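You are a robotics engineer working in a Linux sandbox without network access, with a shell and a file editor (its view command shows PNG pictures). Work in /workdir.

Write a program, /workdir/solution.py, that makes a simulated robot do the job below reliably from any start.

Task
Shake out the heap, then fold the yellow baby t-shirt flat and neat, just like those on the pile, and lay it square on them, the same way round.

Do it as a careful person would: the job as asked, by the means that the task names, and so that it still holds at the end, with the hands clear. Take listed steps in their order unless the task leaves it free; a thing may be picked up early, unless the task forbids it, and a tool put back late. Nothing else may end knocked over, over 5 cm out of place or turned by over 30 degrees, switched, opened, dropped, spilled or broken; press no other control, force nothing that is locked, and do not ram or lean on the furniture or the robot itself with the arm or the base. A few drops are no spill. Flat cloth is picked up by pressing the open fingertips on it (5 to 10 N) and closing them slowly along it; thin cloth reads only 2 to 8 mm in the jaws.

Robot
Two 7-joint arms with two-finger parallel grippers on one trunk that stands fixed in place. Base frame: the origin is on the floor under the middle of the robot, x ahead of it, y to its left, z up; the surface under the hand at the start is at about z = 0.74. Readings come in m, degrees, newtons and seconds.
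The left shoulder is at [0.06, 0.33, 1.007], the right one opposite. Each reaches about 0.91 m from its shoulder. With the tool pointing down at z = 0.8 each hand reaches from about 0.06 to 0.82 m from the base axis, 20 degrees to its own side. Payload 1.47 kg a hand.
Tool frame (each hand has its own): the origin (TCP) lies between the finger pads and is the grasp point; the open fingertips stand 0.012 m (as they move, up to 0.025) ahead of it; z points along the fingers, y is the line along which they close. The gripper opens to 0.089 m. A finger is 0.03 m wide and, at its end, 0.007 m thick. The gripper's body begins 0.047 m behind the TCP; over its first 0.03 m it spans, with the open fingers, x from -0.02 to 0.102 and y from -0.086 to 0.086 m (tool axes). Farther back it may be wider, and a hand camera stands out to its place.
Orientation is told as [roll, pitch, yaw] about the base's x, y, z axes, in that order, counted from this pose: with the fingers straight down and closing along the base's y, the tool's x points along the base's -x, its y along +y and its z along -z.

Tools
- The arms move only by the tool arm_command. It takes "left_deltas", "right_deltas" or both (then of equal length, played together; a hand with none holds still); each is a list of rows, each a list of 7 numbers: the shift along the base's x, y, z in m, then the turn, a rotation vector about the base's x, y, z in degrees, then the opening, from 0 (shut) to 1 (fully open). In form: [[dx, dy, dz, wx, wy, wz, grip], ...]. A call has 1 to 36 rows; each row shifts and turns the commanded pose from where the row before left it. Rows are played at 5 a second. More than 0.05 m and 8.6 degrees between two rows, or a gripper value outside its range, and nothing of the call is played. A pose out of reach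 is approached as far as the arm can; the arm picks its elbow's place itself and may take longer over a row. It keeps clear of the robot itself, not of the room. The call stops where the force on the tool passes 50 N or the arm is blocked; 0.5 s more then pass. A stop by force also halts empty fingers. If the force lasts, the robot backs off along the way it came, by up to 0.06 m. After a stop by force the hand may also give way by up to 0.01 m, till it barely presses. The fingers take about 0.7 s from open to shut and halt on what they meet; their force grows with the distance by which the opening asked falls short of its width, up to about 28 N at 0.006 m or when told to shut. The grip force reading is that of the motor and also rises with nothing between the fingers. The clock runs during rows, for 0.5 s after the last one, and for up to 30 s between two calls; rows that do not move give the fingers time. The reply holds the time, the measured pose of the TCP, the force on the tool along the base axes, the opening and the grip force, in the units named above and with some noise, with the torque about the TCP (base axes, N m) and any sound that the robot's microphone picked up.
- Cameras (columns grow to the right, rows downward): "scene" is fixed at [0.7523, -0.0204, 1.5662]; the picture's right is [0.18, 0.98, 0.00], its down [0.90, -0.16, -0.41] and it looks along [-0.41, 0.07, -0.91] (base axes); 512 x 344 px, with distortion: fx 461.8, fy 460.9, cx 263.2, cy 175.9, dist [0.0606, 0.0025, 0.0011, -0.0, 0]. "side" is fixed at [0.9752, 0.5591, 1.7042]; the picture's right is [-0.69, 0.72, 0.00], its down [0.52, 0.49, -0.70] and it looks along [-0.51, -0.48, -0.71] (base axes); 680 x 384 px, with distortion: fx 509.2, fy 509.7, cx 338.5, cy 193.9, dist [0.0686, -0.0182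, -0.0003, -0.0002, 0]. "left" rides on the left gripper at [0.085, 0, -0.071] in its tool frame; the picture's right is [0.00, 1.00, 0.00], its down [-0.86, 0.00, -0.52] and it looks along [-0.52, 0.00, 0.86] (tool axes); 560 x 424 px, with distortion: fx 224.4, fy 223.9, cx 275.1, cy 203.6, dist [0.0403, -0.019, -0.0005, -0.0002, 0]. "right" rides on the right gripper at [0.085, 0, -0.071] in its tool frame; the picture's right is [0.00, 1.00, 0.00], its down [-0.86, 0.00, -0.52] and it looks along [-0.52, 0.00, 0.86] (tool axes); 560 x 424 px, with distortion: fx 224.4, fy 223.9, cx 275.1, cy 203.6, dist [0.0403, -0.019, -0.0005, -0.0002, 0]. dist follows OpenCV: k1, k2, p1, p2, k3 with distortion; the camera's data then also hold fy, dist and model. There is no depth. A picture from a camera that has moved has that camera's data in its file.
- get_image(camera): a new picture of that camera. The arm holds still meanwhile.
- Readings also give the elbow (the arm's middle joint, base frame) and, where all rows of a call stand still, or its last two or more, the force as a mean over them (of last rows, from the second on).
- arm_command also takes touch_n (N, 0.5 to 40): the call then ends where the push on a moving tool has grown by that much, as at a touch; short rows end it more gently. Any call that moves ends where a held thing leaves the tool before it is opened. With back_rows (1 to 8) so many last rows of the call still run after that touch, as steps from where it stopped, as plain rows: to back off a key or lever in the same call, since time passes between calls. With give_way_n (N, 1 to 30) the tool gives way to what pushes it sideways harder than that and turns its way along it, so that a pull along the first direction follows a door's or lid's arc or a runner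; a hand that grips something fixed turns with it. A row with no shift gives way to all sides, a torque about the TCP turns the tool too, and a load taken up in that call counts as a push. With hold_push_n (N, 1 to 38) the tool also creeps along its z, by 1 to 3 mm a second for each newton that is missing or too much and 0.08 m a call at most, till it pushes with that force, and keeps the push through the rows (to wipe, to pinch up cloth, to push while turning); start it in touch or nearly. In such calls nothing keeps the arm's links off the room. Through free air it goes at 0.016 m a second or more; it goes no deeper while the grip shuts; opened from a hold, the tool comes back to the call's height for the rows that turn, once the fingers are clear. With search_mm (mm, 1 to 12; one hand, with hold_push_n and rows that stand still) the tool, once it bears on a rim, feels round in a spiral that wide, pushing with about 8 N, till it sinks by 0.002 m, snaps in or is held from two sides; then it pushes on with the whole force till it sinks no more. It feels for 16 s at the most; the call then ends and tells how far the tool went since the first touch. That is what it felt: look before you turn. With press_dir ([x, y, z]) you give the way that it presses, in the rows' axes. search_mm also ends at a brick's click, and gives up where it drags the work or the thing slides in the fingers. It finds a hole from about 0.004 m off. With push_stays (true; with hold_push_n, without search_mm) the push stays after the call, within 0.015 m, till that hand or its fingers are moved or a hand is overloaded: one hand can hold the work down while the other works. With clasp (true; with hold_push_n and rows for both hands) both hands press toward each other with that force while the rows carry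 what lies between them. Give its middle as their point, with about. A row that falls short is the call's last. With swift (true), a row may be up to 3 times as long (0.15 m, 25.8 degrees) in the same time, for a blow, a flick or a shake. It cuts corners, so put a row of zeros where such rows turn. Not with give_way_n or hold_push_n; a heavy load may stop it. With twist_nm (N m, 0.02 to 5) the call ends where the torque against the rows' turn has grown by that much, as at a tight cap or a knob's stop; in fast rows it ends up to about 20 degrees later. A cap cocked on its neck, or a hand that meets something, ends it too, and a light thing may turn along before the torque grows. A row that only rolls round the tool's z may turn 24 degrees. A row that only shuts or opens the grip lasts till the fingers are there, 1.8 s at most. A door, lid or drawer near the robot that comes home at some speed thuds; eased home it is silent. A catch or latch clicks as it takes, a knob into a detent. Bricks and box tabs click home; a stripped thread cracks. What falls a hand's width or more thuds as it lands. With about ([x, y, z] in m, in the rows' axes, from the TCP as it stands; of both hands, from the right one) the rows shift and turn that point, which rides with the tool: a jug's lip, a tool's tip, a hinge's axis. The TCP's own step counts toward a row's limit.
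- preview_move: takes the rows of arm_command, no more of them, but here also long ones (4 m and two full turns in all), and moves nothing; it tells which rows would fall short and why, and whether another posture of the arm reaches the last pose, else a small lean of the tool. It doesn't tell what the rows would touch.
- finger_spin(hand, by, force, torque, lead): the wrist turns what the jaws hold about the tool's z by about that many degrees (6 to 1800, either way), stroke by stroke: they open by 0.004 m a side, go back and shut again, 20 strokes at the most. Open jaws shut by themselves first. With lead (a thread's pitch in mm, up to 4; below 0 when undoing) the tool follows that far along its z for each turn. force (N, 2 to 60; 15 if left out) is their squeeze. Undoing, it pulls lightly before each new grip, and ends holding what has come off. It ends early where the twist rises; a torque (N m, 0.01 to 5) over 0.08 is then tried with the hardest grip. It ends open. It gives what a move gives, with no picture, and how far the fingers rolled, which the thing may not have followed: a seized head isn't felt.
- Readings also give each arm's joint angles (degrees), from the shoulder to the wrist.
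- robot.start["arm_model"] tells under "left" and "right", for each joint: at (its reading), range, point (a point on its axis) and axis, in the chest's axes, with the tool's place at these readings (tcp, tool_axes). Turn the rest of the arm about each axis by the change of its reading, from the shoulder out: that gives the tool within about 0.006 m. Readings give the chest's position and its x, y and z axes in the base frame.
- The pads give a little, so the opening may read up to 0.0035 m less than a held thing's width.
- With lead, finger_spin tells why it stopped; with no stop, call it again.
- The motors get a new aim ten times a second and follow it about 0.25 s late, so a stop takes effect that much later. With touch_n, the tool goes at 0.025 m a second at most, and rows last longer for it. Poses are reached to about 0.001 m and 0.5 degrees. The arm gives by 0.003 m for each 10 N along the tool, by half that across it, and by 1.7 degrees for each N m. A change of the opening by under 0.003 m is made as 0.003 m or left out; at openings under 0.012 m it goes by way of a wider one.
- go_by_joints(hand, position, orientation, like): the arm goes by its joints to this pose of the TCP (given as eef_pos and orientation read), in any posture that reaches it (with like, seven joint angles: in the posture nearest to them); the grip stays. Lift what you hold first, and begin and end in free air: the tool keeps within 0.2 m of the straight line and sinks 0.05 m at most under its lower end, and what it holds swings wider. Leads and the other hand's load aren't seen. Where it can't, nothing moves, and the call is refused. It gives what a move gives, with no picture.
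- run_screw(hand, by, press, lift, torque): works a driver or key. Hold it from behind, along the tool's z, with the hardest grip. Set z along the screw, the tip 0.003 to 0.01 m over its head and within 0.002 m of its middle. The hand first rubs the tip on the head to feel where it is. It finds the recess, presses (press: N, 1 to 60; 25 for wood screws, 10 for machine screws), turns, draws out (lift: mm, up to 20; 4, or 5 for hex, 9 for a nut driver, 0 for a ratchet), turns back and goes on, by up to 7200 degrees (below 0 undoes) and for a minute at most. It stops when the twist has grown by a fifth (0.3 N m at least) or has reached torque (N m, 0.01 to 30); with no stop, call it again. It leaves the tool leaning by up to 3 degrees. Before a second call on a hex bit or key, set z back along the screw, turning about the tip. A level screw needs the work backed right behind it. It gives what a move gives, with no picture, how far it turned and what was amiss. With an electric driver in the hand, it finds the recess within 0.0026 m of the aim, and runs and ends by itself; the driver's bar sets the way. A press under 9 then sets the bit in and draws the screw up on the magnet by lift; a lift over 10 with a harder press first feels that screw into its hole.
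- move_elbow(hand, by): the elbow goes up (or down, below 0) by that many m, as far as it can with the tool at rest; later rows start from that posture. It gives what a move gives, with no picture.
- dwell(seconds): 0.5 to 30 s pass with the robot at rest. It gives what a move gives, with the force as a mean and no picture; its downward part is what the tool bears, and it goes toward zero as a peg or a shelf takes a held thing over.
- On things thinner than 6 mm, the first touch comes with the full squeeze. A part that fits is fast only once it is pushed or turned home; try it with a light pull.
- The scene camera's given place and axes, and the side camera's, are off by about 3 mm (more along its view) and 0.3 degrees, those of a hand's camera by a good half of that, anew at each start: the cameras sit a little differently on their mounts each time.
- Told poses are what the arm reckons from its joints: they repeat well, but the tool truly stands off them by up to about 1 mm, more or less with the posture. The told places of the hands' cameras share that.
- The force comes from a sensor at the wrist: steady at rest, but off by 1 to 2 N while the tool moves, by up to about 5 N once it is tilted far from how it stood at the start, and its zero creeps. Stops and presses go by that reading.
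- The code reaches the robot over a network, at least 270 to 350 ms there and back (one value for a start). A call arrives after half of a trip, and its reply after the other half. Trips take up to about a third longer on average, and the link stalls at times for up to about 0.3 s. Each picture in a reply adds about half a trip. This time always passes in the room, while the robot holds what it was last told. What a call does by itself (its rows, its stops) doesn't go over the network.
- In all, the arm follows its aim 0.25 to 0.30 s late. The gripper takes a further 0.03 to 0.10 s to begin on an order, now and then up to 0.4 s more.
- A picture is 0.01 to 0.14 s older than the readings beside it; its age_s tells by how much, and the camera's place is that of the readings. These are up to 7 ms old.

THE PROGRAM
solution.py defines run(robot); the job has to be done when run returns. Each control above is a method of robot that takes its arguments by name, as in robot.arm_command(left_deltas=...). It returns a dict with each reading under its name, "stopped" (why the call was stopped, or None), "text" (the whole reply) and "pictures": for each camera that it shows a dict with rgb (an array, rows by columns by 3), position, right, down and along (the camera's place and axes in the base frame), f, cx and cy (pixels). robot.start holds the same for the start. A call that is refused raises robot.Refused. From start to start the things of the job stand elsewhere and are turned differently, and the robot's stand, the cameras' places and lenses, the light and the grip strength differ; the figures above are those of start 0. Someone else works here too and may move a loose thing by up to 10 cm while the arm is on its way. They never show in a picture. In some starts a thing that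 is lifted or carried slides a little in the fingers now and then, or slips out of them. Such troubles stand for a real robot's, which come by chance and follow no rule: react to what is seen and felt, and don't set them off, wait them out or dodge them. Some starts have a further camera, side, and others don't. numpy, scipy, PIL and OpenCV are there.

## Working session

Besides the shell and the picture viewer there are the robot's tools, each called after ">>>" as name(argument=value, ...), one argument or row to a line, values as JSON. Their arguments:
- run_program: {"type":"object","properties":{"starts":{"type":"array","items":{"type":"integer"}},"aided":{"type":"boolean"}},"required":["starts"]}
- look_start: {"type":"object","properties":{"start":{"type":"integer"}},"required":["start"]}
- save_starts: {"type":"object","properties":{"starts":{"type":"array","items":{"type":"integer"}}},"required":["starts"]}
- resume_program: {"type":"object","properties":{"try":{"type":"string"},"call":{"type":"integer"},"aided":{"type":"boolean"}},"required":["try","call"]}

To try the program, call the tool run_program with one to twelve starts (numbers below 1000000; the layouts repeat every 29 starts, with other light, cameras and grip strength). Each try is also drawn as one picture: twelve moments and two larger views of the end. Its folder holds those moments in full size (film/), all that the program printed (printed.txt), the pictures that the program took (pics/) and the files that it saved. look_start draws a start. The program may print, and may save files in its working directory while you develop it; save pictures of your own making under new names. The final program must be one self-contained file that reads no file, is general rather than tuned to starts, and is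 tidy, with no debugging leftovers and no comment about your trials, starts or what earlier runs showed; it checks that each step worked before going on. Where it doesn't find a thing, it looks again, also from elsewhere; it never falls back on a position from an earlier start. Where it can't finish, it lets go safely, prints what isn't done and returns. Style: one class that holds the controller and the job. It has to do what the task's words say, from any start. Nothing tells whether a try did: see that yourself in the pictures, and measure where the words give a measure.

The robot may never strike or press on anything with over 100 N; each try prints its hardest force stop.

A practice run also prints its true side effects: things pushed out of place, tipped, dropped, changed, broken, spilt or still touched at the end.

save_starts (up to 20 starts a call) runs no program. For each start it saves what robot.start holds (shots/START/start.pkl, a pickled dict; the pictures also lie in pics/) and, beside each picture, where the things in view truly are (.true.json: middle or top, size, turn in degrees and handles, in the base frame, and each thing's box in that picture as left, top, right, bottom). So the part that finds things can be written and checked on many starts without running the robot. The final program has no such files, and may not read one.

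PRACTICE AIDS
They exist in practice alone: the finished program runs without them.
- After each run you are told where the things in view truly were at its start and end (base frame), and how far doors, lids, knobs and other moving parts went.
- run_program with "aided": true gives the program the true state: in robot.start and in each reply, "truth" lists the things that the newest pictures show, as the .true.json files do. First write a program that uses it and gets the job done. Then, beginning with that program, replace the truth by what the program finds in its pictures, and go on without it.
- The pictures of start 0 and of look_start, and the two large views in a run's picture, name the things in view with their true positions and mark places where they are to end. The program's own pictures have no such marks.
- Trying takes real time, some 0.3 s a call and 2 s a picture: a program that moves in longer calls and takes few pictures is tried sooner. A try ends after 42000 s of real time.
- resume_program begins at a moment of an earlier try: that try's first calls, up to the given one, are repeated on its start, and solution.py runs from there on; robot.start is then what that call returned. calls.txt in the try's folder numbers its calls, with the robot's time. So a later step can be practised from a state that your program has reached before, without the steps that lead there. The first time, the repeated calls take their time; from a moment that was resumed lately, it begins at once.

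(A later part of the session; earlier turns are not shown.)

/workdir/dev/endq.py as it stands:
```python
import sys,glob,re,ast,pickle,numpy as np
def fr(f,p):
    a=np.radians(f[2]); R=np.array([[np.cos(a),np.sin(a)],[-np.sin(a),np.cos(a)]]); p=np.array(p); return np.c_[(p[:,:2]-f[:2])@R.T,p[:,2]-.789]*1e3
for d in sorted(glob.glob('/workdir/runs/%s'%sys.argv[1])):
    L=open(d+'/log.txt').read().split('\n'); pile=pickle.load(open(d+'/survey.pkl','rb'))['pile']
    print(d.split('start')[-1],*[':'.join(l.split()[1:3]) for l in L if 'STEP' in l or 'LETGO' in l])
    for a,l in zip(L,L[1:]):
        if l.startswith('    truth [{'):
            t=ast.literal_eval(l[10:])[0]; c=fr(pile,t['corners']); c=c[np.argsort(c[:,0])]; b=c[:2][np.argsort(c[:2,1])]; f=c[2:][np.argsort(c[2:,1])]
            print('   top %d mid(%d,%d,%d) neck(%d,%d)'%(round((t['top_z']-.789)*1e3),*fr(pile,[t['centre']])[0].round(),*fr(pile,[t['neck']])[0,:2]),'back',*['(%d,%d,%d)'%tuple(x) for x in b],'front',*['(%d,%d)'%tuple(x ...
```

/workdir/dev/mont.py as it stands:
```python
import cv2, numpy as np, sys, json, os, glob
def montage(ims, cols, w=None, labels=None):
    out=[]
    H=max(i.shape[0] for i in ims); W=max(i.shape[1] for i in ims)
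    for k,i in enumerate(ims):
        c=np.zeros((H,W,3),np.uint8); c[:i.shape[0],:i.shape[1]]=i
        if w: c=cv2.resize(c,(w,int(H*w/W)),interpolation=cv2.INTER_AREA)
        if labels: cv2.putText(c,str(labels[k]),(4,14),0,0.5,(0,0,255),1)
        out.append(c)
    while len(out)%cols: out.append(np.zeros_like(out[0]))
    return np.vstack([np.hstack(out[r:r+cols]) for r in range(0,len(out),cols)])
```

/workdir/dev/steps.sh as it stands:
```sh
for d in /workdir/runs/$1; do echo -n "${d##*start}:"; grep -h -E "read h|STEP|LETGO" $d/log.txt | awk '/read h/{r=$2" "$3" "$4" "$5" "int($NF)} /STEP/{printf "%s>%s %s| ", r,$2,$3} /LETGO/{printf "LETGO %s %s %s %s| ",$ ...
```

>>> run_program(
  starts=[20,34,38,45,47,7,12,28,35,37,46,40],
  aided=true,
)

```text
start 20: the program ran to its end; ended at 341 s after 126 calls; force stops 0; side effects: none; picture: runs/026_start20/film.png
truly, at the start (base frame, m): yellow baby t-shirt middle [0.478, 0.091, 0.771], its own corners (two of the hem, then the upper outer ends) [[0.533, 0.114, 0.742], [0.489, 0.113, 0.742], [0.402, 0.147, 0.744], [0.492, -0.014, 0.741]], the middle of its top edge [0.392, 0.055, 0.75], 25% lying open; folded baby t-shirt middle [0.438, -0.303, 0.779], turned -89.0 degrees; folded baby t-shirt middle [0.448, -0.295, 0.759], turned -91.0 degrees; display board middle [0.443, -0.298, 0.744], turned -90.0 degrees
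truly, at the end (base frame, m): yellow baby t-shirt middle [0.423, -0.301, 0.802], its own corners (two of the hem, then the upper outer ends) [[0.473, -0.266, 0.795], [0.453, -0.348, 0.8], [0.464, -0.32, 0.791], [0.425, -0.257, 0.804]], the middle of its top edge [0.528, -0.296, 0.79], 32% lying open; folded baby t-shirt middle [0.438, -0.303, 0.779], turned -89.0 degrees; folded baby t-shirt middle [0.448, -0.295, 0.759], turned -91.0 degrees; display board middle [0.443, -0.298, 0.744], turned -90.0 degrees
The shirt lies folded on the pile.

start 34: the program ran to its end; ended at 318 s after 118 calls; force stops 0; side effects: none; picture: runs/026_start34/film.png
truly, at the start (base frame, m): yellow baby t-shirt middle [0.558, 0.021, 0.762], its own corners (two of the hem, then the upper outer ends) [[0.531, -0.027, 0.742], [0.501, 0.033, 0.742], [0.529, 0.068, 0.741], [0.625, -0.057, 0.741]], the middle of its top edge [0.551, 0.05, 0.77], 28% lying open; folded baby t-shirt middle [0.508, -0.434, 0.779], turned -87.0 degrees; folded baby t-shirt middle [0.517, -0.43, 0.759], turned -90.0 degrees; display board middle [0.513, -0.429, 0.744], turned -88.0 degrees
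truly, at the end (base frame, m): yellow baby t-shirt middle [0.5, -0.429, 0.802], its own corners (two of the hem, then the upper outer ends) [[0.549, -0.403, 0.792], [0.564, -0.487, 0.8], [0.508, -0.469, 0.803], [0.5, -0.378, 0.8]], the middle of its top edge [0.601, -0.417, 0.785], 31% lying open; folded baby t-shirt middle [0.508, -0.434, 0.779], turned -87.0 degrees; folded baby t-shirt middle [0.517, -0.43, 0.759], turned -90.0 degrees; display board middle [0.513, -0.429, 0.744], turned -88.0 degrees
The shirt lies folded on the pile.

start 38: the program ran to its end; ended at 317 s after 118 calls; force stops 0; side effects: none; picture: runs/026_start38/film.png
truly, at the start (base frame, m): yellow baby t-shirt middle [0.559, 0.063, 0.762], its own corners (two of the hem, then the upper outer ends) [[0.536, 0.014, 0.742], [0.501, 0.072, 0.742], [0.527, 0.109, 0.741], [0.632, -0.01, 0.741]], the middle of its top edge [0.55, 0.092, 0.77], 28% lying open; folded baby t-shirt middle [0.553, -0.352, 0.779], turned -57.0 degrees; folded baby t-shirt middle [0.557, -0.341, 0.759], turned -59.0 degrees; display board middle [0.555, -0.345, 0.744], turned -58.0 degrees
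truly, at the end (base frame, m): yellow baby t-shirt middle [0.538, -0.363, 0.802], its own corners (two of the hem, then the upper outer ends) [[0.57, -0.297, 0.795], [0.613, -0.363, 0.794], [0.568, -0.398, 0.798], [0.536, -0.33, 0.803]], the middle of its top edge [0.623, -0.315, 0.793], 30% lying open; folded baby t-shirt middle [0.553, -0.352, 0.779], turned -57.0 degrees; folded baby t-shirt middle [0.557, -0.341, 0.759], turned -59.0 degrees; display board middle [0.555, -0.345, 0.744], turned -58.0 degrees
The shirt lies folded on the pile.

start 45: the program ran to its end; ended at 316 s after 119 calls; force stops 0; side effects: none; picture: runs/026_start45/film.png
truly, at the start (base frame, m): yellow baby t-shirt middle [0.518, 0.026, 0.762], its own corners (two of the hem, then the upper outer ends) [[0.485, -0.018, 0.742], [0.462, 0.045, 0.742], [0.494, 0.077, 0.741], [0.574, -0.06, 0.741]], the middle of its top edge [0.513, 0.056, 0.77], 28% lying open; folded baby t-shirt middle [0.414, -0.388, 0.779], turned -101.0 degrees; folded baby t-shirt middle [0.422, -0.39, 0.759], turned -103.0 degrees; display board middle [0.42, -0.384, 0.744], turned -102.0 degrees
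truly, at the end (base frame, m): yellow baby t-shirt middle [0.401, -0.378, 0.802], its own corners (two of the hem, then the upper outer ends) [[0.467, -0.356, 0.797], [0.443, -0.42, 0.794], [0.422, -0.436, 0.804], [0.421, -0.325, 0.799]], the middle of its top edge [0.501, -0.396, 0.792], 31% lying open; folded baby t-shirt middle [0.414, -0.388, 0.779], turned -101.0 degrees; folded baby t-shirt middle [0.422, -0.39, 0.759], turned -103.0 degrees; display board middle [0.42, -0.384, 0.744], turned -102.0 degrees
The shirt lies folded on the pile.

start 47: the program ran to its end; ended at 395 s after 135 calls; force stops 0; side effects: bt tee is still touched; picture: runs/026_start47/film.png
truly, at the start (base frame, m): yellow baby t-shirt middle [0.579, 0.039, 0.762], its own corners (two of the hem, then the upper outer ends) [[0.552, -0.008, 0.742], [0.522, 0.052, 0.742], [0.551, 0.087, 0.741], [0.645, -0.04, 0.741]], the middle of its top edge [0.572, 0.068, 0.77], 28% lying open; folded baby t-shirt middle [0.576, -0.388, 0.779], turned -80.0 degrees; folded baby t-shirt middle [0.584, -0.377, 0.759], turned -82.0 degrees; display board middle [0.58, -0.382, 0.744], turned -81.0 degrees
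truly, at the end (base frame, m): yellow baby t-shirt middle [0.639, -0.011, 0.747], its own corners (two of the hem, then the upper outer ends) [[0.5, -0.127, 0.742], [0.506, 0.126, 0.746], [0.728, 0.182, 0.743], [0.718, -0.219, 0.747]], the middle of its top edge [0.683, -0.014, 0.741], 71% lying open; folded baby t-shirt middle [0.584, -0.377, 0.759], turned -82.0 degrees; display board middle [0.58, -0.382, 0.744], turned -81.0 degrees; folded baby t-shirt middle [0.576, -0.388, 0.779], turned -80.0 degrees
ERR Watchdog()

start 7: the program ran to its end; ended at 311 s after 117 calls; force stops 0; side effects: none; picture: runs/026_start7/film.png
truly, at the start (base frame, m): yellow baby t-shirt middle [0.566, 0.022, 0.762], its own corners (two of the hem, then the upper outer ends) [[0.538, -0.024, 0.742], [0.509, 0.036, 0.742], [0.538, 0.071, 0.741], [0.631, -0.057, 0.741]], the middle of its top edge [0.559, 0.051, 0.77], 28% lying open; folded baby t-shirt middle [0.498, -0.354, 0.779], turned -115.0 degrees; folded baby t-shirt middle [0.506, -0.358, 0.759], turned -118.0 degrees; display board middle [0.505, -0.352, 0.744], turned -117.0 degrees
truly, at the end (base frame, m): yellow baby t-shirt middle [0.481, -0.347, 0.801], its own corners (two of the hem, then the upper outer ends) [[0.553, -0.349, 0.802], [0.51, -0.408, 0.795], [0.466, -0.395, 0.798], [0.509, -0.369, 0.803]], the middle of its top edge [0.576, -0.39, 0.791], 30% lying open; folded baby t-shirt middle [0.498, -0.354, 0.779], turned -116.0 degrees; folded baby t-shirt middle [0.506, -0.358, 0.759], turned -118.0 degrees; display board middle [0.505, -0.352, 0.744], turned -117.0 degrees
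The shirt lies folded on the pile.

start 12: the program ran to its end; ended at 314 s after 120 calls; force stops 0; side effects: none; picture: runs/026_start12/film.png
truly, at the start (base frame, m): yellow baby t-shirt middle [0.512, -0.094, 0.762], its own corners (two of the hem, then the upper outer ends) [[0.536, -0.045, 0.742], [0.57, -0.103, 0.742], [0.545, -0.14, 0.741], [0.44, -0.021, 0.741]], the middle of its top edge [0.522, -0.123, 0.77], 28% lying open; folded baby t-shirt middle [0.486, -0.477, 0.779], turned -97.0 degrees; folded baby t-shirt middle [0.495, -0.482, 0.759], turned -100.0 degrees; display board middle [0.492, -0.473, 0.744], turned -98.0 degrees
truly, at the end (base frame, m): yellow baby t-shirt middle [0.47, -0.479, 0.801], its own corners (two of the hem, then the upper outer ends) [[0.553, -0.435, 0.796], [0.528, -0.516, 0.802], [0.476, -0.527, 0.798], [0.478, -0.493, 0.813]], the middle of its top edge [0.563, -0.495, 0.791], 30% lying open; folded baby t-shirt middle [0.486, -0.477, 0.779], turned -97.0 degrees; folded baby t-shirt middle [0.495, -0.482, 0.759], turned -100.0 degrees; display board middle [0.492, -0.473, 0.744], turned -98.0 degrees
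The shirt lies folded on the pile.

start 28: the program ran to its end; ended at 356 s after 126 calls; force stops 0; side effects: none; picture: runs/026_start28/film.png
truly, at the start (base frame, m): yellow baby t-shirt middle [0.563, 0.042, 0.762], its own corners (two of the hem, then the upper outer ends) [[0.536, -0.005, 0.742], [0.506, 0.055, 0.742], [0.534, 0.09, 0.741], [0.63, -0.036, 0.741]], the middle of its top edge [0.556, 0.071, 0.77], 28% lying open; folded baby t-shirt middle [0.557, -0.331, 0.779], turned -86.0 degrees; folded baby t-shirt middle [0.567, -0.325, 0.759], turned -89.0 degrees; display board middle [0.562, -0.326, 0.744], turned -87.0 degrees
truly, at the end (base frame, m): yellow baby t-shirt middle [0.547, -0.327, 0.802], its own corners (two of the hem, then the upper outer ends) [[0.603, -0.295, 0.793], [0.605, -0.37, 0.792], [0.556, -0.36, 0.804], [0.558, -0.282, 0.8]], the middle of its top edge [0.65, -0.33, 0.789], 31% lying open; folded baby t-shirt middle [0.557, -0.331, 0.779], turned -86.0 degrees; folded baby t-shirt middle [0.567, -0.325, 0.759], turned -89.0 degrees; display board middle [0.562, -0.326, 0.744], turned -87.0 degrees
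The shirt lies folded on the pile.

start 35: the program ran to its end; ended at 338 s after 122 calls; force stops 0; side effects: none; picture: runs/026_start35/film.png
truly, at the start (base frame, m): yellow baby t-shirt middle [0.475, 0.016, 0.771], its own corners (two of the hem, then the upper outer ends) [[0.529, 0.042, 0.742], [0.485, 0.038, 0.742], [0.396, 0.067, 0.744], [0.496, -0.088, 0.741]], the middle of its top edge [0.392, -0.025, 0.75], 25% lying open; folded baby t-shirt middle [0.47, -0.413, 0.779], turned -99.0 degrees; folded baby t-shirt middle [0.478, -0.416, 0.759], turned -102.0 degrees; display board middle [0.476, -0.408, 0.744], turned -101.0 degrees
truly, at the end (base frame, m): yellow baby t-shirt middle [0.512, -0.037, 0.746], its own corners (two of the hem, then the upper outer ends) [[0.485, 0.137, 0.753], [0.619, 0.126, 0.75], [0.645, -0.099, 0.741], [0.441, -0.08, 0.762]], the middle of its top edge [0.477, -0.19, 0.742], 72% lying open; folded baby t-shirt middle [0.47, -0.413, 0.779], turned -99.0 degrees; folded baby t-shirt middle [0.478, -0.416, 0.759], turned -102.0 degrees; display board middle [0.476, -0.408, 0.744], turned -101.0 degrees
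ERR Watchdog()

start 37: the program ran to its end; ended at 407 s after 137 calls; force stops 0; side effects: bt tee is still touched; picture: runs/026_start37/film.png
truly, at the start (base frame, m): yellow baby t-shirt middle [0.461, 0.053, 0.771], its own corners (two of the hem, then the upper outer ends) [[0.512, 0.083, 0.742], [0.468, 0.076, 0.742], [0.377, 0.097, 0.744], [0.49, -0.049, 0.741]], the middle of its top edge [0.382, 0.005, 0.75], 25% lying open; folded baby t-shirt middle [0.505, -0.373, 0.779], turned -116.0 degrees; folded baby t-shirt middle [0.513, -0.375, 0.759], turned -119.0 degrees; display board middle [0.513, -0.371, 0.744], turned -117.0 degrees
truly, at the end (base frame, m): yellow baby t-shirt middle [0.634, -0.026, 0.752], its own corners (two of the hem, then the upper outer ends) [[0.649, -0.196, 0.742], [0.515, -0.033, 0.747], [0.667, 0.194, 0.743], [0.668, -0.206, 0.751]], the middle of its top edge [0.676, 0.003, 0.742], 45% lying open; folded baby t-shirt middle [0.513, -0.375, 0.759], turned -119.0 degrees; display board middle [0.513, -0.371, 0.744], turned -117.0 degrees; folded baby t-shirt middle [0.505, -0.373, 0.779], turned -116.0 degrees
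ERR Watchdog()

start 46: the program ran to its end; ended at 297 s after 114 calls; force stops 0; side effects: none; picture: runs/026_start46/film.png
truly, at the start (base frame, m): yellow baby t-shirt middle [0.531, 0.033, 0.762], its own corners (two of the hem, then the upper outer ends) [[0.5, -0.012, 0.742], [0.475, 0.05, 0.742], [0.506, 0.083, 0.741], [0.591, -0.051, 0.741]], the middle of its top edge [0.526, 0.062, 0.77], 28% lying open
truly, at the end (base frame, m): yellow baby t-shirt middle [0.508, -0.436, 0.802], its own corners (two of the hem, then the upper outer ends) [[0.551, -0.39, 0.794], [0.558, -0.455, 0.792], [0.527, -0.479, 0.807], [0.508, -0.379, 0.802]], the middle of its top edge [0.611, -0.424, 0.788], 32% lying open; folded baby t-shirt middle [0.519, -0.436, 0.779], turned -78.0 degrees; folded baby t-shirt middle [0.528, -0.425, 0.759], turned -81.0 degrees; display board middle [0.524, -0.43, 0.744], turned -79.0 degrees
The shirt lies folded on the pile.

start 40: the program ran to its end; ended at 327 s after 122 calls; force stops 0; side effects: none; picture: runs/026_start40/film.png
truly, at the start (base frame, m): yellow baby t-shirt middle [0.533, 0.302, 0.771], its own corners (two of the hem, then the upper outer ends) [[0.582, 0.336, 0.742], [0.539, 0.325, 0.742], [0.447, 0.34, 0.744], [0.57, 0.203, 0.741]], the middle of its top edge [0.458, 0.248, 0.75], 25% lying open; folded baby t-shirt middle [0.523, -0.131, 0.779], turned -84.0 degrees; folded baby t-shirt middle [0.531, -0.129, 0.759], turned -87.0 degrees; display board middle [0.528, -0.126, 0.744], turned -86.0 degrees
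truly, at the end (base frame, m): yellow baby t-shirt middle [0.509, -0.13, 0.803], its own corners (two of the hem, then the upper outer ends) [[0.571, -0.092, 0.791], [0.569, -0.161, 0.793], [0.478, -0.161, 0.798], [0.528, -0.065, 0.801]], the middle of its top edge [0.607, -0.137, 0.791], 29% lying open; folded baby t-shirt middle [0.523, -0.131, 0.779], turned -85.0 degrees; folded baby t-shirt middle [0.531, -0.129, 0.759], turned -87.0 degrees; display board middle [0.528, -0.126, 0.744], turned -86.0 degrees
The shirt lies folded on the pile.
```

```bash
cd /workdir; sh dev/steps.sh '026_*'; python3 dev/endq.py '026_*' | cut -c1-200 | sed -E 's/^([0-9]+) heap.*/\1/' | awk '/^[0-9]/{n=$1;k=0;next}{k++; if(k==2)print n,$0}'; python3 - <<'EOF'
import sys,glob,cv2,os
sys.path.insert(0,'dev')
from mont import montage
ims=[];names=[]
for n in (20,34,38,45,7,12,28,46,40):
    d=f'runs/026_start{n}'
    for f in (sorted(glob.glob(d+'/v*_read.jpg'))[-1],sorted(glob.glob(d+'/v*_fold.jpg'))[1],sorted(glob.glob(d+'/v*_end.jpg'))[0]):
        ims.append(cv2.resize(cv2.imread(f),(320,320),interpolation=cv2.INTER_AREA)); names.append(f'{n} '+os.path.basename(f))
cv2.imwrite('viz/a.jpg',montage(ims,6,320,names),[1,90])
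EOF
```

```text
12: h3.1 b27.5 n89.2 up1 -175>turn t90| h2.3 b22.2 n72.2 up0 1>lay t132| h2.3 b2.3 n1.6 up0 -86>fold t176| 
20: h10.5 b49.7 n145.2 up0 174>cuffs t90| h2.3 b26.9 n88.4 up1 171>turn t120| h1.8 b20.3 n66.8 up0 -10>lay t151| h2.5 b2.4 n2.1 up0 -95>fold t187| 
28: h12.4 b33.7 n84.9 up0 -193>cuffs t100| h3.2 b26.7 n85.2 up1 -183>turn t130| h2.9 b22.3 n70.0 up0 0>lay t171| h1.2 b1.3 n1.5 up0 -94>fold t209| 
34: h2.9 b25.5 n82.2 up1 -179>turn t92| h2.2 b19.7 n64.0 up0 2>lay t132| h1.8 b1.6 n1.2 up0 -91>fold t172| 
35: h5.4 b42.3 n131.1 up0 197>turn t90| h11.4 b58.7 n169.9 up1 -26>heap t119| h1.9 b33.9 n112.5 up1 181>turn t235| h1.1 b33.4 n110.0 up0 -10>lay t271| h1.5 b2.1 n3.4 up0 -92>fold t311| 
37: h11.8 b52.2 n154.7 up0 -182>cuffs t101| h9.1 b66.0 n196.2 up0 -198>turn t131| h2.3 b17.0 n54.4 up1 -1>turn t167| h2.4 b23.7 n77.1 up1 -175>turn t204| h2.4 b22.6 n73.7 up1 0>heap t234| h7.8 b47.9 n137.6 up0 -214>turn t351| h8.1 b45.1 n126.6 up0 40>heap t393| 
38: h12.2 b39.3 n106.7 up0 -164>cuffs t98| h2.5 b26.8 n86.5 up0 -169>lay t133| h2.0 b1.8 n1.2 up0 -88>fold t170| 
40: h11.3 b49.6 n146.5 up0 -173>cuffs t95| h1.1 b26.1 n87.8 up0 -169>lay t125| h1.8 b1.7 n1.7 up0 -89>fold t164| 
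45: h2.1 b25.0 n82.6 up1 173>turn t105| h2.7 b21.2 n68.1 up0 -5>lay t139| h1.0 b1.2 n1.6 up0 -97>fold t177| 
46: h2.5 b26.0 n84.9 up1 173>turn t94| h1.9 b22.3 n73.7 up0 -7>lay t124| h1.4 b3.1 n4.6 up0 -96>fold t158| 
47: h2.5 b23.1 n74.3 up1 -181>turn t91| h2.2 b22.5 n73.7 up1 3>turn t119| h2.5 b21.0 n67.7 up1 -184>turn t153| h2.1 b19.4 n63.1 up1 1>heap t189| h12.4 b36.4 n94.1 up0 -191>cuffs t307| h1.3 b25.1 n83.4 up1 -181>turn t342| h2.0 b21.2 n68.1 up0 -1>lay t382| 
7: h3.1 b28.6 n92.8 up1 177>turn t95| h2.0 b23.0 n75.5 up0 0>lay t129| h2.0 b3.3 n4.6 up0 -90>fold t170| 
12    top 32 mid(-13,-3,12) neck(81,-4) back (-87,-74,16) (-78,75,20) front (69,-82) (70,72) [[5,3],[-7,-5]] [-9,-6] 0 [3,3,1] None
20    top 31 mid(-14,-1,13) neck(91,4) back (-92,-69,19) (-91,69,18) front (82,-80) (86,72) [[8,0],[0,-3]] [4,2] 1 [2,2,0] None
28    top 31 mid(-11,2,13) neck(92,-4) back (-88,-66,16) (-85,73,19) front (74,-81) (82,73) [[1,-4],[4,0]] [4,0] -1 [5,4,1] None
34    top 37 mid(-7,2,13) neck(94,10) back (-80,-72,11) (-79,75,21) front (88,-76) (84,79) [[-2,-4],[3,2]] [7,12] 3 [3,1,2] None
38    top 32 mid(-17,-2,13) neck(80,-6) back (-90,-69,17) (-88,74,18) front (66,-83) (76,65) [[7,3],[-8,-6]] [-5,-2] -1 [2,3,1] None
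40    top 33 mid(-14,1,14) neck(83,-13) back (-82,-77,16) (-82,68,15) front (75,-66) (81,71) [[4,-4],[0,-3]] [3,-4] -4 [6,3,3] None
45    top 31 mid(-13,5,13) neck(88,8) back (-88,-73,14) (-86,76,21) front (81,-70) (81,77) [[5,-8],[-2,2]] [1,8] 2 [1,2,1] None
46    top 32 mid(-9,0,13) neck(94,-7) back (-86,-66,17) (-78,75,20) front (74,-92) (87,70) [[2,7],[3,-1]] [5,-5] -5 [7,2,2] None
7    top 31 mid(-17,-2,12) neck(87,3) back (-93,-77,17) (-81,75,16) front (83,-58) (93,50) [[6,-1],[-3,-1]] [-1,2] 4 [1,10,1] None
```

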